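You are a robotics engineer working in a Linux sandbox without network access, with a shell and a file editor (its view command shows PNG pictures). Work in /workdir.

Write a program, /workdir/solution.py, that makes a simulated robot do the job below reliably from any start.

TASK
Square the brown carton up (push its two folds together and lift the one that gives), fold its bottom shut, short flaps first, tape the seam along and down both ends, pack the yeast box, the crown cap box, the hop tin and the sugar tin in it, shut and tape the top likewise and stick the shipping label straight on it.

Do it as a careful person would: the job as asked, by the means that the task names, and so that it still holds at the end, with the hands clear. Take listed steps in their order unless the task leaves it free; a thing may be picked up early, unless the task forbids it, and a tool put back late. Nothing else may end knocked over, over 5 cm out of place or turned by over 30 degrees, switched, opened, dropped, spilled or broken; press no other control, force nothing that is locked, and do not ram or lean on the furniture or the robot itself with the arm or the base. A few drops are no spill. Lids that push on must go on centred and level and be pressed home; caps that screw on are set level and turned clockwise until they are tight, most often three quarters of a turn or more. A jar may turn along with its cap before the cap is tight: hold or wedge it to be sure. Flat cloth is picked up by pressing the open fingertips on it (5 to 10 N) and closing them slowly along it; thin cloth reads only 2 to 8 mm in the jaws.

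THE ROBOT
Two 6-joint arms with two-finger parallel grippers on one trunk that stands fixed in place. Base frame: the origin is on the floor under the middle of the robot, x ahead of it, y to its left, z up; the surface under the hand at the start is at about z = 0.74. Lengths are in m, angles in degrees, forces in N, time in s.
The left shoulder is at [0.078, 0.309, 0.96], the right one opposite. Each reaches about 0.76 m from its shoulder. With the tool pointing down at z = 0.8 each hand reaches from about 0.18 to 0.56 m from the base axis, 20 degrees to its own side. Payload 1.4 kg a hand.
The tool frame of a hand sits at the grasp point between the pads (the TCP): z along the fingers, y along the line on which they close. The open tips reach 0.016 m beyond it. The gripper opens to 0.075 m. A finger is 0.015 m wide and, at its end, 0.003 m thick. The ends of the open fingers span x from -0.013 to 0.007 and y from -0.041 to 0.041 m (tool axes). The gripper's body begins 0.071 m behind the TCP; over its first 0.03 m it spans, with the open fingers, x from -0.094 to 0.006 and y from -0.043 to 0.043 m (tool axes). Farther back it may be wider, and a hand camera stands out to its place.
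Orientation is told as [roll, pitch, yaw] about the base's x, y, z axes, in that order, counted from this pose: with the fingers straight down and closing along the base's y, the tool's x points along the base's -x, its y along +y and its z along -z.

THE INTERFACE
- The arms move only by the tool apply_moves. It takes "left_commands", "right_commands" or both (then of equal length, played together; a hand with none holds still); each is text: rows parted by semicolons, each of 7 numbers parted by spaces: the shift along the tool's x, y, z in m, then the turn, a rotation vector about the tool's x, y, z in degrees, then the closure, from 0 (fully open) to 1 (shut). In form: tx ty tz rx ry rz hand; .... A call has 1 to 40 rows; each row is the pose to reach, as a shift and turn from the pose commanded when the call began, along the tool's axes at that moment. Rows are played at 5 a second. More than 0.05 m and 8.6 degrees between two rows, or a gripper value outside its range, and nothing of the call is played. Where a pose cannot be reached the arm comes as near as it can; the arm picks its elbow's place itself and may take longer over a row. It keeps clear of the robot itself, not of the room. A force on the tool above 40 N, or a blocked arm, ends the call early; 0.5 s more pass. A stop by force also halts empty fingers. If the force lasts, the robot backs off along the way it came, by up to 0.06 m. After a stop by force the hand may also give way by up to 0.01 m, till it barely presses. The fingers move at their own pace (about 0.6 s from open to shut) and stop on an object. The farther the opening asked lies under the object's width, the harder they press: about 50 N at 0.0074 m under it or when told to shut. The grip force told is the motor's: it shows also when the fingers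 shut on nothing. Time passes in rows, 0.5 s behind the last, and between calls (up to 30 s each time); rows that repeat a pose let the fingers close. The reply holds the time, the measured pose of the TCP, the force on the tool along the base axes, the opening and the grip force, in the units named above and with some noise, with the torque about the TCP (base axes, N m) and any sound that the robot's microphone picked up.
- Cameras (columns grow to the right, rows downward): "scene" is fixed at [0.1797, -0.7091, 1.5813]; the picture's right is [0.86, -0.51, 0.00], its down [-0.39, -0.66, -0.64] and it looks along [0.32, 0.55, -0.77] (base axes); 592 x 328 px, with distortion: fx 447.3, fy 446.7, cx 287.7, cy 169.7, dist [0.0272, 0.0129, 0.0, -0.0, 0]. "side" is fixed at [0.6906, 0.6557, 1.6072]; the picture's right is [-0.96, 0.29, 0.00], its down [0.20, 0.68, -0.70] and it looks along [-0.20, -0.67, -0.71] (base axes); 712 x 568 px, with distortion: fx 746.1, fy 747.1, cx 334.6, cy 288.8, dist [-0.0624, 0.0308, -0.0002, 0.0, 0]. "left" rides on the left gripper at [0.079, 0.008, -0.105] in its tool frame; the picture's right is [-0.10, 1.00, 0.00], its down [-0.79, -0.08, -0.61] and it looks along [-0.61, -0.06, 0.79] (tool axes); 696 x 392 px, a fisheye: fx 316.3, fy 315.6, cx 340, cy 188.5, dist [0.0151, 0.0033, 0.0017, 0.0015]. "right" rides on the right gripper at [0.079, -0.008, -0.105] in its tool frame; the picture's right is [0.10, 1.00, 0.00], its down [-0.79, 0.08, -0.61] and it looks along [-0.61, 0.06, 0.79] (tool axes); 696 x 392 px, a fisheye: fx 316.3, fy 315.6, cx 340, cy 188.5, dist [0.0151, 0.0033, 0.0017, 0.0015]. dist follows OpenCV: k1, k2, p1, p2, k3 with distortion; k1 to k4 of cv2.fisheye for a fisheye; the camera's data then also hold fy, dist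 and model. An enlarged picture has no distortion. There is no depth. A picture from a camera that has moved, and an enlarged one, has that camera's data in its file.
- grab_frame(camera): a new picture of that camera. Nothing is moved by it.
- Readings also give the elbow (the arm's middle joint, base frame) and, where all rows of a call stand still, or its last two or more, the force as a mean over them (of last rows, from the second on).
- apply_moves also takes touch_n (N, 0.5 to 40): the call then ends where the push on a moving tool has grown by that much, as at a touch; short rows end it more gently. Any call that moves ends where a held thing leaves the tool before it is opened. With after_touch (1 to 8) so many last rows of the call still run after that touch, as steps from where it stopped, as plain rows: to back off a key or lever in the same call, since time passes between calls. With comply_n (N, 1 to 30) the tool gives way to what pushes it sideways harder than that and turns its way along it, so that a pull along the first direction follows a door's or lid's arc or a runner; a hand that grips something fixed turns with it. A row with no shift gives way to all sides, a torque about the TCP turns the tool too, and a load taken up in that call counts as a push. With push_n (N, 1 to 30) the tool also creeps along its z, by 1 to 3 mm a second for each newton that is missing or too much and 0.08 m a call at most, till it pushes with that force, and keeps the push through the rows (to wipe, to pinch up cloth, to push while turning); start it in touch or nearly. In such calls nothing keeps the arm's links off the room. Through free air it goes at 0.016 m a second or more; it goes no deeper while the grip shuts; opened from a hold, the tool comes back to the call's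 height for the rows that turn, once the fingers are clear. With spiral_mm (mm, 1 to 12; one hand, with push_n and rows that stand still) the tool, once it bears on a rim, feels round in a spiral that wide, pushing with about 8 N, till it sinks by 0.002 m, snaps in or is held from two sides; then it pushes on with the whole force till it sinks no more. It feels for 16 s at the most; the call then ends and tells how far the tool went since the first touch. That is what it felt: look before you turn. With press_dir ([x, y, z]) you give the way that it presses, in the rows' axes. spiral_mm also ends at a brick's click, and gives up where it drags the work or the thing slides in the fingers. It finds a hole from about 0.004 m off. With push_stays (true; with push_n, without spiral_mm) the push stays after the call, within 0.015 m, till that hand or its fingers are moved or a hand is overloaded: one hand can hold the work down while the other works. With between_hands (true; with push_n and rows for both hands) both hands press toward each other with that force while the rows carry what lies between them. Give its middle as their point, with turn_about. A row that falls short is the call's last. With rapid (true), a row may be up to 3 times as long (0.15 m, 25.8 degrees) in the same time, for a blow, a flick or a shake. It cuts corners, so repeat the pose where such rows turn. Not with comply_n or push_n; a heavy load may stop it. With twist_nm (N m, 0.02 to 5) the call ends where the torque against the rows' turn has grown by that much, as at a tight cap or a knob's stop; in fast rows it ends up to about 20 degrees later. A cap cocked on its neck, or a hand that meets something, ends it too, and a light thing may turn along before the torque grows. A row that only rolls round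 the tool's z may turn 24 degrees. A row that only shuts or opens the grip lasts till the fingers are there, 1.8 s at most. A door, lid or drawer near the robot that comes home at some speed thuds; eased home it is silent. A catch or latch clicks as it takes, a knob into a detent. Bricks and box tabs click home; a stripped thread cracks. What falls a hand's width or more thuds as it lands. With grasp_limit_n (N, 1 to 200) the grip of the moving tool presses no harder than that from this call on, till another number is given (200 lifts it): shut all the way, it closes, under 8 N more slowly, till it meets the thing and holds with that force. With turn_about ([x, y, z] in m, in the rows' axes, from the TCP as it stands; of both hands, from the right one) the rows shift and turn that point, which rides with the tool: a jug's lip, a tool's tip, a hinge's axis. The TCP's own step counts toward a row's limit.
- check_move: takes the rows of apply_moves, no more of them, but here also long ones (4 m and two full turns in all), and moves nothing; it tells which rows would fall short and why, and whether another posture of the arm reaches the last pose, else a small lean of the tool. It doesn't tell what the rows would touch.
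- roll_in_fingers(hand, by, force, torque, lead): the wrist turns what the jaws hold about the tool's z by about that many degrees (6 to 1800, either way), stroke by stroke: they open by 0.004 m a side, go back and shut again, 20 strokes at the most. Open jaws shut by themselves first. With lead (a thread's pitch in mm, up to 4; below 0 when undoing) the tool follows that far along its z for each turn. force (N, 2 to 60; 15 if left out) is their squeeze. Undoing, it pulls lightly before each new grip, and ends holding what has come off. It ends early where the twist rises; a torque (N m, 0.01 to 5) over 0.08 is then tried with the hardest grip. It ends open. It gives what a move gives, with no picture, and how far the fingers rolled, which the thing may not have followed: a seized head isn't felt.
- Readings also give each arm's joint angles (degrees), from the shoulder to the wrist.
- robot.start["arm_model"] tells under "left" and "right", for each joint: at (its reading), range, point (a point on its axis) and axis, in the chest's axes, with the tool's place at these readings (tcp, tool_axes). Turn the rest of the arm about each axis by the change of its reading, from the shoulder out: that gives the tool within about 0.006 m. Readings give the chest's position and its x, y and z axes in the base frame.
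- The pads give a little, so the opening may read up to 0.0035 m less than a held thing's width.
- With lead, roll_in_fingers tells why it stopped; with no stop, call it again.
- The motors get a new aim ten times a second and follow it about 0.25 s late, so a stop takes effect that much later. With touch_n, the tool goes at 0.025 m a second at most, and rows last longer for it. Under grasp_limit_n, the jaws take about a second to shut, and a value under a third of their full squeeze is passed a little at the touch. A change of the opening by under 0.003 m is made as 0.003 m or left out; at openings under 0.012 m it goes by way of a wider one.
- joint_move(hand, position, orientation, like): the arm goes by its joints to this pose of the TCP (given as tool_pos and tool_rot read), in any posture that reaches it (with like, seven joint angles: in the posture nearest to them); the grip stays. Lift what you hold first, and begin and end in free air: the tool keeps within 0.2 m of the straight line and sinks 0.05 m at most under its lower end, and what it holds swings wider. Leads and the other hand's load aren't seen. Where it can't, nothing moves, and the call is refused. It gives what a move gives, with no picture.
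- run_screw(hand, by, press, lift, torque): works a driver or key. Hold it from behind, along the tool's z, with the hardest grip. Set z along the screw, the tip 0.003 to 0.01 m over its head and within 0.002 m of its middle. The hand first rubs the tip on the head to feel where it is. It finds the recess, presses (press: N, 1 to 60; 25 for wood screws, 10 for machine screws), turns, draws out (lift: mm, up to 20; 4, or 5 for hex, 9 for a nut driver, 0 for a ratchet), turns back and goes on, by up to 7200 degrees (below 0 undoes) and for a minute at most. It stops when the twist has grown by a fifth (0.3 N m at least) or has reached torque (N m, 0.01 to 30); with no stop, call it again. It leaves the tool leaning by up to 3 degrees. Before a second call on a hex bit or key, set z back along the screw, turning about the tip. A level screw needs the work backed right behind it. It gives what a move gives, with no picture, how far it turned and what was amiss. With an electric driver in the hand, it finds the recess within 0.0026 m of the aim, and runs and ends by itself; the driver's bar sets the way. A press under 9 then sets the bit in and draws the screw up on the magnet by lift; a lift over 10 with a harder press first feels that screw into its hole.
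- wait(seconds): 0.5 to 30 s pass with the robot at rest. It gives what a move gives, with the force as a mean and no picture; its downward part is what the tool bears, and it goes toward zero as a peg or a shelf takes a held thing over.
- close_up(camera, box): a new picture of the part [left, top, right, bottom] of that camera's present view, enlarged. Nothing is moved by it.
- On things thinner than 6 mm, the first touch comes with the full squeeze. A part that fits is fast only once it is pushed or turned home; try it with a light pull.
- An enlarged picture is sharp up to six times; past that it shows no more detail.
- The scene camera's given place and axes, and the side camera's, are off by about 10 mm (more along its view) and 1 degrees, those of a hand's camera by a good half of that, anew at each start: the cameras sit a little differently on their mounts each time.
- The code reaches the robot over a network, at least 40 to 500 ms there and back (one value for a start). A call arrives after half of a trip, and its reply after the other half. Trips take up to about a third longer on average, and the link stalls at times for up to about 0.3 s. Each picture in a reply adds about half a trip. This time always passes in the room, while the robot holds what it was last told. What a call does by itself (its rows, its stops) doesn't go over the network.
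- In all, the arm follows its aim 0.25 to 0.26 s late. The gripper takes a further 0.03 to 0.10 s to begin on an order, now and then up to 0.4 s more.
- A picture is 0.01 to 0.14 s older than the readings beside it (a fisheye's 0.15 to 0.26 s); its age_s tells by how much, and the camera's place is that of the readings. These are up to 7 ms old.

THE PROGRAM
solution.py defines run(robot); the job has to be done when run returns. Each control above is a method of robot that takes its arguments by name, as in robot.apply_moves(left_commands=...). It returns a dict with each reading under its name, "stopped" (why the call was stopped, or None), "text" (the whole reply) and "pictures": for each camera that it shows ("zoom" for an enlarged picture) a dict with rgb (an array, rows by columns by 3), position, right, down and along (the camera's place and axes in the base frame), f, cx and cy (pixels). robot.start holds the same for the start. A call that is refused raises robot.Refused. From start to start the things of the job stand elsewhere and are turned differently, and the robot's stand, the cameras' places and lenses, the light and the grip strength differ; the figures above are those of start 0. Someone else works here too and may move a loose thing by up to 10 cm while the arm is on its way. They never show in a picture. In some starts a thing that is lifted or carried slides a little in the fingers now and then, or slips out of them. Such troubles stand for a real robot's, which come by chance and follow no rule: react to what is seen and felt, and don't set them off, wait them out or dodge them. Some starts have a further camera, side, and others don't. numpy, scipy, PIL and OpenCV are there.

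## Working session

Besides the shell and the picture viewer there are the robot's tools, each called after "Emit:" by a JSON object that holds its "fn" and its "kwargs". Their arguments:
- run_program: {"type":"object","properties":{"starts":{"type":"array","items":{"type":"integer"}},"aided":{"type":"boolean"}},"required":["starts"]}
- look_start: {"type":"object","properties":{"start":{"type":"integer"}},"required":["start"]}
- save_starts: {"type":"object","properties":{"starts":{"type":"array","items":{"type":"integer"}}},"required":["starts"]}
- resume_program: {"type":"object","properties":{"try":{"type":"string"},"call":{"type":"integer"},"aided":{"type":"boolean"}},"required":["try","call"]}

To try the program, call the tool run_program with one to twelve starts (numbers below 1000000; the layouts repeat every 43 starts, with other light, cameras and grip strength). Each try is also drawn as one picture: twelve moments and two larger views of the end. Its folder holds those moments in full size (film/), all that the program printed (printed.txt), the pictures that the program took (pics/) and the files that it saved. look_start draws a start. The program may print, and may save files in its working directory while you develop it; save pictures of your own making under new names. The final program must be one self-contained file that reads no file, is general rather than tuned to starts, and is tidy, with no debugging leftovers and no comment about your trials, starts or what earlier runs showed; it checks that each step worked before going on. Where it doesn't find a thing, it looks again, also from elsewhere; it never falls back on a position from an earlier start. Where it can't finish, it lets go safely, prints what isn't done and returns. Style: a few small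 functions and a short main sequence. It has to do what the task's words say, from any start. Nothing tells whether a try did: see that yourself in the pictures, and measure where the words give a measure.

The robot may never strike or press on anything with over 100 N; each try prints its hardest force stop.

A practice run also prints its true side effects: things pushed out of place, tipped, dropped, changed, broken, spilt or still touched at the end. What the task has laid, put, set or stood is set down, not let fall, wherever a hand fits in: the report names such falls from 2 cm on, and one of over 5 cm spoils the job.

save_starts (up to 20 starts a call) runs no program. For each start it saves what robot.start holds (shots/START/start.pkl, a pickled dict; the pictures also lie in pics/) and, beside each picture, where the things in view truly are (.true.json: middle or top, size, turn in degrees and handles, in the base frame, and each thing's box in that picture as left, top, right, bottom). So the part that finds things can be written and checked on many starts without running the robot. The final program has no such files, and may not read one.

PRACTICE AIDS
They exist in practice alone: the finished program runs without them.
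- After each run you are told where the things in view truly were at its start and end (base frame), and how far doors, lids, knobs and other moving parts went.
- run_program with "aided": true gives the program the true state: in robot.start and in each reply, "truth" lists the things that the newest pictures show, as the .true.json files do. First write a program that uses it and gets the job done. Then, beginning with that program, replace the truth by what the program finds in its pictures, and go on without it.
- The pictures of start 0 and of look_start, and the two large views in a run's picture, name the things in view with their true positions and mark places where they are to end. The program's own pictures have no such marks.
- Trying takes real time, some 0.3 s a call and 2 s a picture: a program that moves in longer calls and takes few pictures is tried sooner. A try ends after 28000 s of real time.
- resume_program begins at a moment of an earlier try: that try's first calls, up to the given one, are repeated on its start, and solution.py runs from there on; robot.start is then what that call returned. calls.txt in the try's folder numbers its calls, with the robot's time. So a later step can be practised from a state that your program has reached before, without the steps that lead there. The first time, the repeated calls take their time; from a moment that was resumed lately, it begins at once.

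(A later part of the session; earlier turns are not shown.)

```bash
cd /workdir/dev; cat devtools.py lib.py
```

```text
import pickle,base64,zlib,time
from PIL import Image
np.set_printoptions(precision=3,suppress=True,linewidth=200)
_log=open('log.txt','a');B=None;_t0=time.time()
def log(*a):
    _log.write(('[%d %.0fs] '%(B.robot._n-1+getattr(B,'base',0) if B else 0,B.t if B else 0))+' '.join(str(x) for x in a)+'\n');_log.flush()
def extra(r):
    return [l for l in r['text'].split('\n') if not re.match(r'(time_s|stops so far|left_|right_|chest|(left|right) joints allow|truth)',l)]
def truth(r): return {t['name']:t for t in r.get('truth',[])}
def show(r,tag=''):
    o=[]
    for n,t in truth(r).items():
        if 'now' in t and (abs(t['now'])>1 or 'wall' in n): o.append('%s %.1f'%(''.join(w[0] for w in n.split()[2:])+('' if 'wall' in n else ''),t['now']))
        elif n in SHOW: o.append('%s %s y%s t%s'%(n,t.get('centre',t.get('top')),t['yaw'],t.get('tilt')))
    log('  ',tag,'; '.join(sorted(o)))
_k=[0];SHOW=["brown carton"]
def snap(cam='side',box=None,tag=''):
    r=B.robot.close_up(camera=cam,box=[int(x) for x in box]) if box is not None else B.robot.grab_frame(camera=cam)
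    p=r['pictures']['zoom' if box is not None else cam]
    _k[0]+=1;n='s%02d_%s%s'%(_k[0],cam,tag);Image.fromarray(p['rgb']).save(n+'.png');show(r,n)
    pickle.dump((p,r.get('truth'),B.L.q,B.R.q,B.L.pose,B.R.pose),open(n+'.pkl','wb'))
    return r
def zoom(cam,c,rad,tag=''):
    p=B.cams[cam];d=np.asarray(c)-p['position'];z=d@p['along']
    u=p['cx']+p['f']*(d@p['right'])/z;v=p['cy']+p['f']*(d@p['down'])/z;k=p['f']*rad/z
    H,W=p['shape'][:2]
    return snap(cam,[max(0,u-k),max(0,v-k*H/W),min(W,u+k),min(H,v+k*H/W)],tag)
def checkpoint(name,**kw):
    B.took(B.robot.wait(seconds=.5));B.__dict__.update(kw)
    d={k:v for k,v in B.__dict__.items() if k not in('robot','last','L','R')};d.update(kw);d['base']=B.robot._n-1+getattr(B,'base',0)
    hs=[dict(h.__dict__,kin=h.kin.__dict__) for h in(B.L,B.R)]
    pickle.dump((d,hs),open('ck_%s.pkl'%name,'wb'));log('CHECKPOINT',name)
def begin(robot,state=None):
    global B
    if state is None:
        B=Body(robot);B.cams={k:dict({a:b for a,b in p.items() if a!='rgb'},shape=p['rgb'].shape) for k,p in robot.start['pictures'].items()}
    else:
        d,hs=pickle.loads(zlib.decompress(base64.b64decode(state)))
        B=Body.__new__(Body);B.__dict__.update(d);B.robot=robot
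        for n,x in zip('LR',hs):
            h=Hand.__new__(Hand);h.__dict__.update(x);h.kin=Kin.__new__(Kin);h.kin.__dict__.update(x['kin']);setattr(B,n,h)
        old=[h.pose[:3,3] for h in(B.L,B.R)];B.took(robot.start if 'left_tool_pos' in robot.start and robot.start['time_s'] else robot.wait(seconds=.5));log('RESUMED',*[x for h,o in zip((B.L,B.R),old) for x in((h.pose[:3,3]-o)*1000,h.gap)])
    return B
CAM={'left':(np.array([.079,.008,-.105]),np.array([[-.10,1,0],[-.79,-.08,-.61],[-.61,-.06,.79]]).T),'right':(np.array([.079,-.008,-.105]),np.array([[.10,1,0],[-.79,.08,-.61],[-.61,.06,.79]]).T)}
def proj(p,X):
    d=np.atleast_2d(X)-p['position'];x,y,z=d@p['right'],d@p['down'],d@p['along'];k=p.get('dist',[0]*5)
    if p.get('model')=='fisheye':
        r=np.hypot(x,y)+1e-12;t=np.arctan2(r,z);s=t*(1+k[0]*t**2+k[1]*t**4+k[2]*t**6+k[3]*t**8)/r
    else:
        r2=(x*x+y*y)/z**2;s=(1+k[0]*r2+k[1]*r2**2)/z
    return np.c_[p['cx']+p['f']*s*x,p['cy']+p.get('fy',p['f'])*s*y]
def hzoom(h,c,rad,tag=''):
    p=snap(h.name)['pictures'][h.name];u,v=proj(p,c)[0];k=p['f']*rad/np.linalg.norm(np.array(c)-p['position']);H,W=p['rgb'].shape[:2]
    return snap(h.name,[max(0,u-k),max(0,v-k*H/W),min(W,u+k),min(H,v+k*H/W)],'z'+tag)
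def tip(p,M,o=(0,0,.016)): return T(np.array(p)-M@o,M)
def where(h,o=(0,0,.016)): return h.pose[:3,3]+h.pose[:3,:3]@o
def carton(cam='scene'):
    """true frame of the flat carton: origin under the middle of the front wall, x to the top flaps, y to fold A"""
    t=truth(snap(cam))['brown carton'];return T((*t['centre'][:2],.74),rot('z',t['yaw']+90))
def at(F,p): return F[:3,:3]@np.asarray(p,float)+F[:3,3]
def clear(Ms,grip,pts,gap):
    """raise each pose till the held thing's points are gap above the table"""
    return [shifted(M,(0,0,max(0,.74+gap-min(at(M@np.linalg.inv(grip),p)[2] for p in pts)))) for M in Ms]
FLAT=[(x,y,0) for x in(-.1355,.1355) for y in(.12,-.29)]
def boxframe(cam='side'):
    """true frame of the upright box: origin on the table under its middle, y along the long walls"""
    t={}
    for c in(cam,'scene','left','right'):
        t.update(truth(snap(c) if c==cam else B.robot.grab_frame(camera=c)))
        if 'brown carton inside' in t: break
    i=t['brown carton inside'];F=T((*i['top'][:2],.74),rot('z',i['yaw']+90));log('box',F[:3,3],i['yaw']+90);return F
DRY=False
def boxlong(*guess):
    "true frame of the standing box, x along the long walls"
    if DRY and guess: return T((*guess[:2],.74),rot('z',guess[2]))
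    t={}
    for c in('side','scene','left','right'):
        t.update(truth(B.robot.grab_frame(camera=c)))
        P=[[t[k]['centre'][:2] for k in('brown carton %s wall'%n,'brown carton %s top flap'%n) if k in t] for n in('left','right')]
        if all(P): break
    a,b=np.array(P[0][0]),np.array(P[1][0]);F=T((*(a+b)/2,.74),rot('z',np.degrees(np.arctan2(*(a-b)[::-1]))));log('box',F[:3,3],np.degrees(np.arctan2(*(a-b)[::-1])).round());return F
def tell(F,c=None,cam='side'):
    L,R=B.L,B.R;G=np.linalg.inv(F)@R.pose@np.linalg.inv(GRIPB);heard=extra(B.last);t=truth(zoom(cam,at(F,c),.11) if c else B.robot.grab_frame(camera='side'))
    g=t.get('red tape gun');b=t.get('brown carton');mm=lambda v:' '.join('%d'%x for x in v*1000)
    log('roller',mm(G[:3,3]),'phi %.0f'%np.degrees(np.arctan2(-G[2,0],-G[0,0])),'axis',G[[0,2],2].round(2),'true',g and mm(at(np.linalg.inv(F),g['centre'])+G[:3,:3]@(.141,-.046,0)),'box',b and mm(at(np.linalg.inv(F),b['centre'])[:2]),b and b['yaw'],'L',mm(at(np.linalg.inv(F),where(L))),'F',mm(F[:3,:3].T@R.force/1000),*heard);return G
def gunpose(s,z,phi):
    c,n=np.cos(np.radians(phi)),np.sin(np.radians(phi))
    return T((s,0,z),np.array([(-c,0,-n),(-n,0,c),(0,1,0)]).T)
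COM=np.array((-.11,.04,0))
def carrying(h,G,grip,F=(0,0,0),W=4.):
    """command that brings the held gun to G while its roller pushes with F"""
    M=G@grip;q=h.joints(M);_,P,A=h.kin.chain(q)
    return h.kin.fk(q+(np.cross(A,at(G,COM)-P)@(0,0,W)+np.cross(A,G[:3,3]-P)@np.asarray(F,float))/KP)
def presser(F,sg,a,half,z,r=.062,lean=32):
    c,s=np.cos(np.radians(a)),np.sin(np.radians(a));n=np.array((0,sg*c,s))
    return F@tip(np.array((0,sg*(half-r*s),z+r*c))+.008*n,rot('x',-lean*sg)@rot('z',-90*sg)@R0,(-.003,0,.010)),F[:3,:3]@n
def spin(deg): return T((0,0,0),rot('z',deg))
def square(F,near):
    """the box frame, turned by half a turn if that brings its heading nearer"""
    return F if F[:3,0]@rot('z',near)[:,0]>0 else F@spin(180)
GRIPB=T((-.188,.029,-.004),rot('y',-15)@rot('z',180)@R0)
def leaning(lx,ly,yaw=0):
    "the hand stands off its tips by lx degrees along x and ly along y; the jaws close along y turned by yaw"
    return frame(-unit((np.tan(np.radians(lx)),np.tan(np.radians(ly)),1)),rot('z',yaw)@(0,1,0))
def ease(h,Ms): return min(margin(ik(h.side,M)) for M in Ms)
def turn_box(F,F1,z,lift=.02,half=.085,sides=(1,-1)):
    "F: x along the seam"
    opts=[]
    for h in(B.L,B.R):
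      for G in(F1,F1@spin(180))[:len(sides)]:
        for sg in sides:
          for yaw in(0,180):
            for lean in range(-40,41,10):
                P=tip((.02*np.sign(lean),sg*half,z),leaning(lean,0,yaw));Fs=[shifted(between(F,G,t),(0,0,lift)) for t in np.linspace(0,1,5)]
                opts.append((ease(h,[f@P for f in Fs]+[shifted(f@P,(0,0,.02)) for f in(Fs[0],Fs[-1])]),h,P,Fs,G,(h.name,sg,yaw,lean)))
    m,h,P,Fs,G,tag=max(opts,key=lambda o:o[0]);log('turn',m,tag)
    B.go({h:[(shifted(F@P,(0,0,.045)),.4),F@P]});B.go({h:(None,1)},hold=2)
    B.go({h:[f@P for f in Fs]+[G@P]},v=.1,w=30,hold=1)
    B.go({h:[(None,.4),(None,.4),shifted(h.cmd,(0,0,.04))]})
def side_grip(sg,pitch,a=68):
    "the hand on side sg (+1 left) points inward by a, its camera toward the box"
    M=frame((0,-sg*np.sin(np.radians(a)),-np.cos(np.radians(a))),(-sg,0,0))
    return rot('y',-pitch)@(M if M[1,0]*sg<0 else M@rot('z',180))
def quarter(P0,P1,corners,push=8):
    "both hands squeeze the long walls at P0 and carry that point to P1"
    def ways(Ps,off=0,f=0):
        return {h:[loaded(h,P@tip((0,h.side*(.089+off),0),side_grip(h.side,65),(0,0,.016)),P[:3,:3]@(0,-h.side*f,0)) for P in Ps] for h in(B.L,B.R)}
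    B.go({h:[(w[0],.3)] for h,w in ways([shifted(P0,(0,0,.06))],.05).items()})
    B.go(ways([P0],.03),hold=1);snap('side')
    B.go(ways([P0]),v=.06);B.go(ways([P0],0,push),v=.06,hold=1);snap('side')
    Ps=clear([between(P0,P1,t) for t in np.linspace(0,1,10)],np.eye(4),corners,.015)
    B.go(ways(Ps[:6],0,push),v=.1,w=25);snap('side')
    B.go(ways(Ps[6:],0,push),v=.1,w=25);B.go(ways([shifted(P1,(0,0,-.002))],0,push),v=.05,hold=1);snap('side')
    B.go(ways([P1]),v=.06);B.go(ways([P1],.03),v=.1);B.go(ways([shifted(P1,(0,0,.06))],.06));snap('side')
def tilted(th): return rot('y',-th)@rot('z',180)@R0
def body_x(th): return -(.092*np.cos(np.radians(th))-.105*np.sin(np.radians(th))-.094*np.cos(np.radians(th))-.09*np.sin(np.radians(th)))/2
def find(n):
    for c in('side','scene','left'):
        t=truth(B.robot.grab_frame(camera=c))
        if n in t: return t[n]
def pack(h,n,F,y,floor):
    t=find(n);sz=t['size'];log(n,t['centre'],t['yaw'],sz);w=min(sz[:2]);G=T((0,0,sz[2]-.006),tilted(0))
    yaws=range(0,360,15) if 'tin' in n else np.array((0,180))+t['yaw']+90*(sz[1]>sz[0])
    I=max([T((*t['centre'][:2],.74),rot('z',a)) for a in yaws],key=lambda I:ease(h,[I@G,shifted(I@G,(0,0,.06))]))
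    loose=1-(w+.012)/.075
    B.go({h:[(shifted(I@G,(0,0,.07)),0)]});B.go({h:I@G},v=.1,hold=1);B.go({h:(None,1)},hold=5,grasp_limit_n=20)
    z=sz[2]-.006;E=lambda x,y,dz,th=0:F@T((x,y,z+dz),tilted(th))
    way=[E(-.015,0,.215,-10),E(-.008,0,.17,-5),E(0,y*.5,.10),E(0,y,floor+.045)]
    up=shifted(I@G,(0,0,.06));mid=T((.36,.3,.99),rot('y',-15)@F[:3,:3]@tilted(-15))
    B.go({h:[up,mid,way[0]]},hold=1)
    B.go({h:way[1:]},v=.12,hold=1)
    B.go({h:[E(0,y,floor+.001)]},v=.06,hold=2);zoom('side',at(F,(0,0,.12)),.2)
    B.go({h:(None,loose)},hold=2);B.go({h:way[::-1]},v=.15);B.go({h:mid});show(B.robot.grab_frame(camera='left'))
def park(h,n,xy,th):
    t=find(n);sz=t['size'];G=T((0,0,sz[2]-.012),tilted(th));yaws=range(0,360,15)
    I,P=[max([T((*c[:2],.74),rot('z',a)) for a in yaws],key=lambda I:ease(h,[I@G,shifted(I@G,(0,0,.04))])) for c in(t['centre'],xy)]
    B.go({h:[(I@shifted(G,(.03,0,.06)),0)]});B.go({h:I@G},v=.1,hold=1);B.go({h:(None,1)},hold=5,grasp_limit_n=20);snap('side')
    B.go({h:[shifted(I@G,(0,0,.04)),shifted(P@G,(0,0,.06)),shifted(P@G,(0,0,.004))]},hold=2)
    B.go({h:[(None,0),(None,0),P@shifted(G,(.03,0,.07))]})
def hinge(F,deg,half,z,along=0):
    "frame on a flap's hinge: y the way it folds (deg from the box's x), z up"
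    return F@spin(deg-90)@T((along,-half,z),np.eye(3))
def on_flap(Hg,M,a,r=.066,o=(0,0,.012)):
    return tip(at(Hg,(0,r*np.sin(np.radians(a)),r*np.cos(np.radians(a)))),M,o)
def flap_angle(h,Hg,o=(0,0,.012)):
    p=at(np.linalg.inv(Hg),where(h,o));return np.degrees(np.arctan2(p[1],p[2])),np.hypot(*p[1:])
def led(h,G): return h.kin.fk(h.joints(G)+h.joints(h.cmd)-h.q)
def fold(jobs,a0,force,r=.066,cam='side',step=22,out=.02):
    "jobs: hand, hinge, tool axes as a function of the angle, last angle"
    B.go({h:(None,1) for h,*_ in jobs},grasp_limit_n=200);was=-99;more=0
    B.go({h:[shifted(on_flap(Hg,M(a0),a0,r),Hg[:3,:3]@d) for d in((0,-out,.05),(0,-out,0),(0,0,0))] for h,Hg,M,e in jobs})
    def push(h,Hg,M,a,f): return loaded(h,on_flap(Hg,M(a),a,r),f*Hg[:3,:3]@(0,np.cos(np.radians(a)),-np.sin(np.radians(a))))
    while more<5:
        A={h:flap_angle(h,Hg)[0] for h,Hg,M,e in jobs};todo=[j for j in jobs if A[j[0]]<j[3]-6]
        log('   a,r',*['%.0f %.0f'%tuple(np.multiply(flap_angle(h,Hg),(1,1000))) for h,Hg,M,e in jobs],'more',more);show(B.robot.grab_frame(camera=cam))
        if not todo: break
        a=np.mean([A[j[0]] for j in todo]);more+=1.5*(a-was<5);was=a;a+=step
        B.go({h:push(h,Hg,M,min(a,e),force*np.clip((a-a0-15)/35,.2,1)+more) for h,Hg,M,e in todo},v=.12,hold=1)
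    snap(cam)
def unfold(jobs,a1=30,r=.066):
    B.go({h:[on_flap(Hg,M(a),a,r) for a in np.linspace(flap_angle(h,Hg)[0],a1,4)]+[shifted(on_flap(Hg,M(a1),a1,r),(0,0,.05))] for h,Hg,M,e in jobs},v=.15)
def rest(*hs): B.go({h:T((.33,h.side*.27,.98),rot('y',-20)@R0) for h in hs})
def gunframe(*guess):
    t=None if DRY else find('red tape gun')
    x,y,a=guess if t is None else(*t['centre'][:2],t['yaw']);return T((x,y,.769),rot('z',a))@T((.141,-.046,0),np.eye(3))
def take_gun(G):
    R=B.R;B.go({R:[(shifted(G@GRIPB,(0,0,.1)),.2),shifted(G@GRIPB,(0,0,.03))]});B.go({R:G@GRIPB},v=.06,hold=1)
    B.go({R:(None,1)},hold=3,grasp_limit_n=200)
    B.go({R:[carrying(R,shifted(G,(0,0,z)),GRIPB) for z in(.01,.1)]},v=.08,hold=1)
def lay_gun(G):
    R=B.R;B.go({R:[carrying(R,shifted(G,(0,0,z)),GRIPB) for z in(.1,.02)]},hold=1)
    B.go({R:[carrying(R,G,GRIPB),G@GRIPB]},v=.05,hold=1)
    B.go({R:[(None,.3),(None,.3),shifted(G@GRIPB,(0,0,.1))]})
def tape(F,H,G):
    L,R=B.L,B.R
    def press(z,f): return loaded(L,F@tip((.075,0,H+z),leaning(35,0,180)),(0,0,-f))
    def gun(s,z,phi,fs=0,fz=0): return carrying(R,F@gunpose(s,z,phi),GRIPB,F[:3,:3]@(fs,0,fz))
    def step(way,c=None,v=.05):
        B.go({R:[gun(*a) for a in way]},v=v,hold=2);G=np.linalg.inv(F)@R.pose@np.linalg.inv(GRIPB)
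        t=truth(zoom('side',at(F,c),.11) if c else B.robot.grab_frame(camera='side')).get('red tape gun')
        log('roller',G[:3,3],'phi %.0f'%np.degrees(np.arctan2(-G[2,0],-G[0,0])),'true',t and at(np.linalg.inv(F),t['centre'])+G[:3,:3]@(.141,-.046,0),*extra(B.last))
    B.go({L:[(press(.09,0),.05),press(.055,0)]},hold=1);snap('left')
    B.go({L:[(press(.04,4),.05),(press(.028,12),.25),(press(.014,14),.38),(press(0,17),.45)]},v=.05,hold=2)
    B.go({R:[carrying(R,T((.45,-.22,.92),between(G,F@gunpose(0,0,85),.5)[:3,:3]),GRIPB),shifted(gun(-.17,H+.01,85),(0,-.1,.02)),gun(-.165,H,85),gun(-.16,H-.05,85)]},hold=2);snap('left');snap('right')
    checkpoint('t0',F=F)
    step([(-.1365,H-.05,85,0,0),(-.1365,H-.05,85,10,0)],(-.11,0,H))
    step([(-.1365,H-.02,85,9,2),(-.1365,H-.005,82,7,3),(-.136,H+.015,80,0,4)])
    step([(-.125,H+.02,78,1,2),(-.105,H+.02,78,2,0),(-.105,H+.0125,78,1,-8)])
    step([(-.05,H+.0125,80,3,-8)],(-.08,0,H));snap('left')
    P=tip((.02,-.062,H),leaning(10,-42,90),(.003,0,.016))
    B.go({L:[L.pose,shifted(L.pose,(-.015,.01,.015))]},v=.05)
    B.go({L:[(F@shifted(P,(.03,-.03,.025)),0),F@shifted(P,(0,0,.015)),F@P,loaded(L,F@P,(0,0,-9))]},v=.1,hold=1);snap('side')
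    step([(.05,H+.0125,55,1,-8),(.105,H+.0125,42,1,-8)],v=.06)
    B.go({L:loaded(L,F@P,(0,0,-18))});c=(.1,0,H-.01)
    checkpoint('t1',F=F)
    step([(.11,H+.0125,40,0,0),(.145,H+.012,38),(.145,H-.015,38)],v=.08)
    step([(.1365,H-.015,38,-10,0),(.1365,H-.055,38,-10,-1)],c,v=.06)
    step([(.1365,H-.07,60,-8,-3)],c)
    step([(.15,H-.06,50,0,0),(.18,H+.04,55,0,0)],c,v=.1)
    B.go({L:[L.pose,shifted(L.pose,(0,.02,.04))]});snap('side')
    B.go({R:[carrying(R,g,GRIPB) for g in(F@T((0,.16,0),np.eye(3))@gunpose(.1,H+.06,55),T((.42,-.22,.95),between(G,F@gunpose(0,0,55),.5)[:3,:3]))]})
def flat(p,roll): return rot('y',p-90)@rot('z',roll)@R0
```

```bash
cd /workdir/dev; for f in e7 e8 e9 e12 e13 e14 e15 e16; do echo "## $f"; cat $f.py; done
```

```text
## e7
def run(robot):
    B=begin(robot,STATE);L,R=B.L,B.R
    F=T((.48,.075,.74),np.eye(3))
    PL=tip((0,.07,.012),rot('x',-10)@R0);PR=tip((0,-.22,.014),rot('x',10)@R0)
    B.go({L:(shifted(F@PL,(0,0,.04)),1),R:(shifted(F@PR,(0,0,.04)),1)})
    B.go({L:[F@PL,loaded(L,F@PL,(0,0,-4))],R:[F@PR,loaded(R,F@PR,(0,0,-4))]},v=.06)
    G=T((.42,.115,.74),rot('z',0))
    B.go({h:[loaded(h,between(F,G,t)@P,(0,0,-4)) for t in(.5,1)] for h,P in((L,PL),(R,PR))},v=.06,hold=1)
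    B.go({L:shifted(L.pose,(0,0,.06)),R:shifted(R.pose,(0,-.05,.06))},v=.15)
    F=carton();log(F[:3,3])
    checkpoint('a')
    a=25;Rc=rot('x',-a)@rot('z',60)@rot('y',-90)@rot('z',-90)@R0;o=(0,-.020,.016);x=-.02
    SL=tip((x,.128,.002),rot('x',-12)@R0@rot('z',90),(0,0,.016))
    def hook(t,d): return F@tip(np.array((x,.12,0))+rot('x',-t)@(0,-.41+d,.001),Rc,o)
    B.go({L:[(shifted(F@SL,(0,.005,.04)),0),F@SL],R:[(shifted(hook(0,-.02),(0,0,.05)),.5),hook(0,-.015)]},v=.15)
    B.go({R:shifted(hook(0,.025),(0,0,-.002))},v=.04,hold=1);snap('right')
    B.go({R:[hook(t,.025+.015*t/a) for t in np.linspace(0,a,6)[1:]]},v=.1,hold=1);snap('right');snap('side')
    B.go({R:[(shifted(R.cmd,-R.cmd[:3,1]*.014),1)]},v=.03,hold=3);snap('right')
    checkpoint('b',grip=np.linalg.inv(F@T((0,.12,0),rot('x',-a))@T((0,-.12,0),np.eye(3)))@R.cmd)
## e8
def strip(h,G,z0):
    """G: pose with the tips at the top edge"""
    for dz in np.arange(z0,.012,.002):
        B.go({h:(shifted(G,(0,0,dz)),.6)},v=.05,hold=1)
        B.go({h:(None,1)},grasp_limit_n=3);B.took(B.robot.wait(seconds=.5))
        log('strip',round(dz,4),where(h),h.gap)
        if h.gap<.006: break
        B.go({h:(None,.6)})
    snap(h.name)
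def run(robot):
    B=begin(robot,STATE);L,R=B.L,B.R
    B.go({L:[shifted(L.cmd,(0,.02,.08)),shifted(L.cmd,(-.08,.14,.2))]})
    F0=R.cmd@np.linalg.inv(B.grip);S=T((.36,.075,.74+.1355),rot('y',90))
    B.go({R:clear([between(R.cmd,S@B.grip,t) for t in np.linspace(0,1,11)],B.grip,FLAT,.025)+[shifted(S,(0,0,.003))@B.grip]},v=.1,w=30,hold=1)
    snap('side')
    B.go({R:(None,.8)},hold=2);B.go({R:(None,1)},hold=2);snap('side')
    checkpoint('a',S=S)
    G=tip(at(S,(-.1355,-.02,.002)),rot('x',-25)@rot('z',-90)@R0)
    B.go({L:[(shifted(G,(0,.08,.025)),.3),shifted(G,(0,0,.02))]});snap('left')
    strip(L,G,-.012)
    checkpoint('b')
    B.go({L:shifted(L.cmd,L.cmd[:3,2]*.04)},v=.03,hold=1);snap('left')
    B.go({L:(None,1)},grasp_limit_n=200,hold=2);snap('side')
    checkpoint('c')
## e9
def strip(h,G,z0,out,dy):
    """G: pose with the tips at the top edge"""
    for dz in np.arange(z0,.02,.002):
        B.go({h:[(None,.7),(shifted(G,(0,0,dz)),.7),(None,.7),(None,1)]},v=.08,hold=2)
        log('strip',round(dz,4),where(h),h.gap)
        if h.gap>.006: continue
        if h.gap<.001: return
        P=h.cmd.copy()
        B.go({h:[shifted(P,(out*.005,0,0)),(shifted(P,(out*.011,0,0)),.825)]},v=.03,hold=1);log(where(h))
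        B.go({h:[shifted(P,(out*.013,0,-.02)),shifted(P,(out*.005,dy,-.04))]},v=.05,hold=1);snap(h.name)
        B.go({h:[(shifted(h.cmd,(-out*.005,0,0)),1)]},hold=2)
        if h.gap<.006: return 1
def run(robot):
    B=begin(robot,STATE);B.base=22;L,R=B.L,B.R;S=T((.36,.075,.74+.1355),rot('y',90))
    G=tip(at(S,(-.1355,-.02,.002)),rot('x',-25)@rot('z',-90)@R0)
    B.go({L:[(shifted(G,(0,.08,.025)),.3),shifted(G,(0,0,.02))]})
    if not strip(L,G,-.006,-1,.06): return
    G=tip(at(S,(-.1355,-.15,.012)),rot('x',30)@rot('z',-90)@R0)
    B.go({R:[(None,.5),(None,.5),tip(at(S,(-.11,-.27,.008)),rot('x',45)@rot('z',-90)@R0),shifted(G,(0,0,-.006))]},v=.12)
    if not strip(R,G,-.002,1,-.06): return
    snap('side')
    checkpoint('a')
    L0,R0_=L.cmd.copy(),R.cmd.copy();a0=0
    def d(a): return .085*np.array((np.sin(np.radians(a)),1-np.cos(np.radians(a)),0))
    for a1 in(20,45,70,90,110):
        A=np.arange(a0+5,a1+1,5);a0=a1
        B.go({L:[shifted(L0,-d(a)+(a*.0002,0,0)) for a in A],R:[shifted(R0_,d(a)+(a*.0002,0,0)) for a in A]},v=.08,hold=2);snap('side')
    checkpoint('b')
    B.go({L:(None,0),R:(None,0)},hold=4);snap('side')
## e12
def pusher(F,sg,a,half,z,r=.068,lean=22):
    """outer pad on the outside of the flap on side sg of F, folded in by a"""
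    c,s=np.cos(np.radians(a)),np.sin(np.radians(a));n=np.array((0,sg*c,s))
    return F@tip(np.array((0,sg*(half-r*s),z+r*c))+.002*n,rot('x',-lean*sg)@R0,(-.003,sg*.019,.016)),F[:3,:3]@n
def run(robot):
    B=begin(robot,STATE);L,R=B.L,B.R
    L0,R0_=L.cmd.copy(),shifted(R.pose,(0,-.003,-.003))
    def d(a): return .085*np.array((np.sin(np.radians(a)),1-np.cos(np.radians(a)),0))
    c=(L0[:3,3]+R0_[:3,3])/2
    def W(a): return T(c+(a*.0001,0,0),rot('z',max(0,a-90)*.2))@T(-c,np.eye(3))
    def to(A,hold=1): B.go({L:[W(a)@shifted(L0,-d(a)) for a in A],R:[W(a)@shifted(R0_,d(a)) for a in A]},v=.12,hold=hold)
    to(np.arange(10,131,10));snap('side');B.took(robot.wait(seconds=20));snap('side');to((120,110,100,90))
    B.go({h:[(None,.5),(None,.5),shifted(h.cmd,(0,0,.02))@T((0,0,-.02),np.eye(3))] for h in(L,R)})
    F=boxframe();B.took(robot.wait(seconds=10));F=boxframe()
    checkpoint('a');HS=((L,1),(R,-1))
    def P(h,sg,a,f=0,**k):
        M,n=pusher(F,sg,a,.116,.181,**k);return loaded(h,M,-f*n) if f else M
    B.go({h:[P(h,sg,-10,r=.102),P(h,sg,-12,r=.07)] for h,sg in HS});snap('side')
    for A in((0,10),(20,),(30,45),(60,75,90),(105,120,135)):
        B.go({h:[P(h,sg,a,np.clip(a/5,0,5)) for a in A] for h,sg in HS},v=.06,hold=2);t=truth(snap('side'))
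        if abs(t['brown carton left wall']['now']-90)>25: return
    B.go({h:[P(h,sg,110),P(h,sg,90),P(h,sg,70),P(h,sg,25,r=.1)] for h,sg in HS});F=boxframe()
    B.took(robot.wait(seconds=20));snap('side')
    checkpoint('b')
## e13
def presser(F,sg,a,half,z,r=.062,lean=32):
    c,s=np.cos(np.radians(a)),np.sin(np.radians(a));n=np.array((0,sg*c,s))
    return F@tip(np.array((0,sg*(half-r*s),z+r*c))+.008*n,rot('x',-lean*sg)@rot('z',-90*sg)@R0,(-.003,0,.010)),F[:3,:3]@n
def run(robot):
    B=begin(robot,STATE);L,R=B.L,B.R
    F=boxframe();HS=((L,1),(R,-1))
    def P(h,sg,a,f=0,**k):
        M,n=presser(F,sg,a,.118,.181,**k);return loaded(h,M,-f*n) if f else M
    B.go({h:[shifted(h.cmd,(0,sg*.06,0)),(P(h,sg,10,r=.10),1),P(h,sg,30)] for h,sg in HS})
    for top,t in((120,0),(120,10),(120,30),(140,0),(140,20)):
        B.go({h:[P(h,sg,a,5) for a in (60,75,90,105,(105+top)/2,top)] for h,sg in HS},v=.1,hold=1);snap('side')
        if t: B.took(robot.wait(seconds=t));show(robot.grab_frame(camera='side'))
        B.go({h:[P(h,sg,a) for a in (105,90,75,60,45)] for h,sg in HS},v=.1,hold=1);F=boxframe()
    checkpoint('a')
## e14
def gun(p,phi,psi=0):
    c,s=np.cos(np.radians(phi)),np.sin(np.radians(phi))
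    return T(p,rot('z',psi)@np.array([(0,-c,-s),(0,-s,c),(-1,0,0)]).T)
GRIP=T((-.19,.029,-.006),rot('y',-35)@R0)
def run(robot):
    B=begin(robot,STATE);L,R=B.L,B.R;SHOW[:]=['red tape gun']
    G0=T((.499,-.398,.769),rot('z',5))@T((.141,-.046,0),np.eye(3));H=G0@GRIP
    B.go({L:[shifted(L.cmd,(0,.1,.06)),T((.3,.35,1.0),R0)],R:[shifted(R.cmd,(0,-.1,.06)),(T((.56,-.40,.87),rot('y',-37)@R0),0)]},hold=1)
    hzoom(R,at(G0,(-.06,.03,0)),.16)
    B.go({R:[(shifted(H,(0,0,.1)),.2),(shifted(H,(0,0,.03)),.2)]})
    B.go({R:H},v=.08,hold=1);snap('right')
    B.go({R:(None,1)},hold=3)
    B.go({R:shifted(H,(0,0,.12))},v=.08,hold=3);snap('right');snap('side')
    checkpoint('a')
    B.go({R:[gun((.55,-.3,.88),50,70)@GRIP,gun((.56,-.25,.9),65,90)@GRIP]},hold=2);snap('right');zoom('side',(.52,-.25,.97),.17);zoom('scene',(.52,-.25,.97),.2)
    checkpoint('b')
## e15
GRIP=T((-.19,.029,-.006),rot('y',-35)@R0)
def run(robot):
    B=begin(robot,STATE);L,R=B.L,B.R;SHOW[:]=['red tape gun','brown carton'];HS=((L,-1),(R,1))
    G=T((.405,-.274,.769),rot('z',58))
    B.go({R:[carrying(R,shifted(G,(0,0,z)),GRIP) for z in(.1,.03)]},hold=2);log((G@GRIP)[:3,3],apart(R.pose,shifted(G,(0,0,.03))@GRIP));snap('right')
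    B.go({R:[carrying(R,G,GRIP),G@GRIP]},v=.05,hold=1)
    B.go({R:[(None,.3),(None,.3),shifted(G@GRIP,(0,0,.1)),T((.3,-.25,1.04),rot('y',-25)@R0)]});snap('right')
    turn_box(boxframe()@spin(90),T((.43,.03,.74),rot('z',165)),.255)
    F=square(boxframe()@spin(90),165)
    checkpoint('a')
    def P(h,sg,a,f=0,r=.066):
        c,s=np.cos(np.radians(a)),np.sin(np.radians(a));n=np.array((0,sg*c,s));k=np.clip(a/90,0,1)
        M=F@tip(np.array((.06-(h is R)*.07*np.clip((a-45)/45,0,1),sg*(.087-r*s),.187+r*c))+.006*n,leaning(35,-25*(1-k),180) if h is L else leaning(15,40,180),(0,0,.012))
        return loaded(h,M,-f*F[:3,:3]@n) if f else M
    log([[round(ease(h,[P(h,sg,a)])) for a in(-20,0,45,90)] for h,sg in HS])
    B.go({h:[(P(h,sg,-25,r=.11),1),P(h,sg,-18)] for h,sg in HS})
    for A in((0,10,20),(30,45,60),(75,90)):
        B.go({h:[P(h,sg,a,np.clip(a/4,0,7)) for a in A] for h,sg in HS},v=.06,hold=2);t=truth(snap('side'))
    M=F@tip((.07,0,.189),leaning(35,0,180))
    B.go({L:[(loaded(L,M,(0,0,-9)),.55),loaded(L,M,(0,0,-16))]},v=.03,hold=2);snap('side')
    B.go({R:[P(R,1,70),P(R,1,45),P(R,1,10,r=.1)]});snap('side');snap('left')
    checkpoint('b')
## e16
def run(robot):
    B=begin(robot,STATE);L,R=B.L,B.R;SHOW[:]=['red tape gun','brown carton'];H=.189
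    B.go({L:[shifted(L.pose,(0,.0,.01)),shifted(L.pose,(-.01,.03,.09))]},v=.08)
    G=T((.292,-.369,.769),rot('z',60))@T((.141,-.046,0),np.eye(3))
    B.go({R:[T((.3,-.3,1.02),R.cmd[:3,:3]),(shifted(G@GRIPB,(0,0,.08)),.2),shifted(G@GRIPB,(0,0,.03))]});B.go({R:G@GRIPB},v=.06,hold=1);snap('right')
    B.go({R:(None,1)},hold=3)
    B.go({R:[carrying(R,shifted(G,(0,0,z)),GRIPB) for z in(.01,.1)]},v=.08,hold=1);snap('right')
    F=square(boxframe()@spin(90),165)
    def press(z,f): return loaded(L,F@tip((.075,0,H+z),leaning(35,0,180)),(0,0,-f))
    B.go({L:[(press(.08,0),.05),press(.05,0)]},hold=1);snap('left')
    B.go({L:[(press(.04,4),.05),(press(.028,12),.25),(press(.014,14),.38),(press(0,17),.45)]},v=.05,hold=2);snap('left')
    def gun(s,z,phi,fs=0,fz=0): return carrying(R,F@gunpose(s,z,phi),GRIPB,F[:3,:3]@(fs,0,fz))
    B.go({R:[carrying(R,T((.45,-.22,.92),between(G,F@gunpose(0,0,85),.5)[:3,:3]),GRIPB),shifted(gun(-.17,H-.03,85),(0,-.1,.02)),gun(-.16,H-.05,85)]},hold=2)
    log('roller',(np.linalg.inv(F)@R.pose@np.linalg.inv(GRIPB))[:3,3]);snap('right');zoom('side',at(F,(-.1,0,H)),.15)
    checkpoint('a',F=F)
    for way in([(-.1365,H-.05,85,0,0),(-.1365,H-.05,85,5,0)],[(-.1365,H-.01,82,5,2)],[(-.133,H+.009,80,4,-2),(-.124,H+.0125,78,2,-5),(-.08,H+.0125,75,2,-5)],[(-.03,H+.0125,72,2,-5)]):
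        B.go({R:[gun(*a) for a in way]},v=.04,hold=2)
        log('roller',(np.linalg.inv(F)@R.pose@np.linalg.inv(GRIPB))[:3,3]);snap('right');zoom('side',at(F,(-.1,0,H)),.15)
    checkpoint('b')
```

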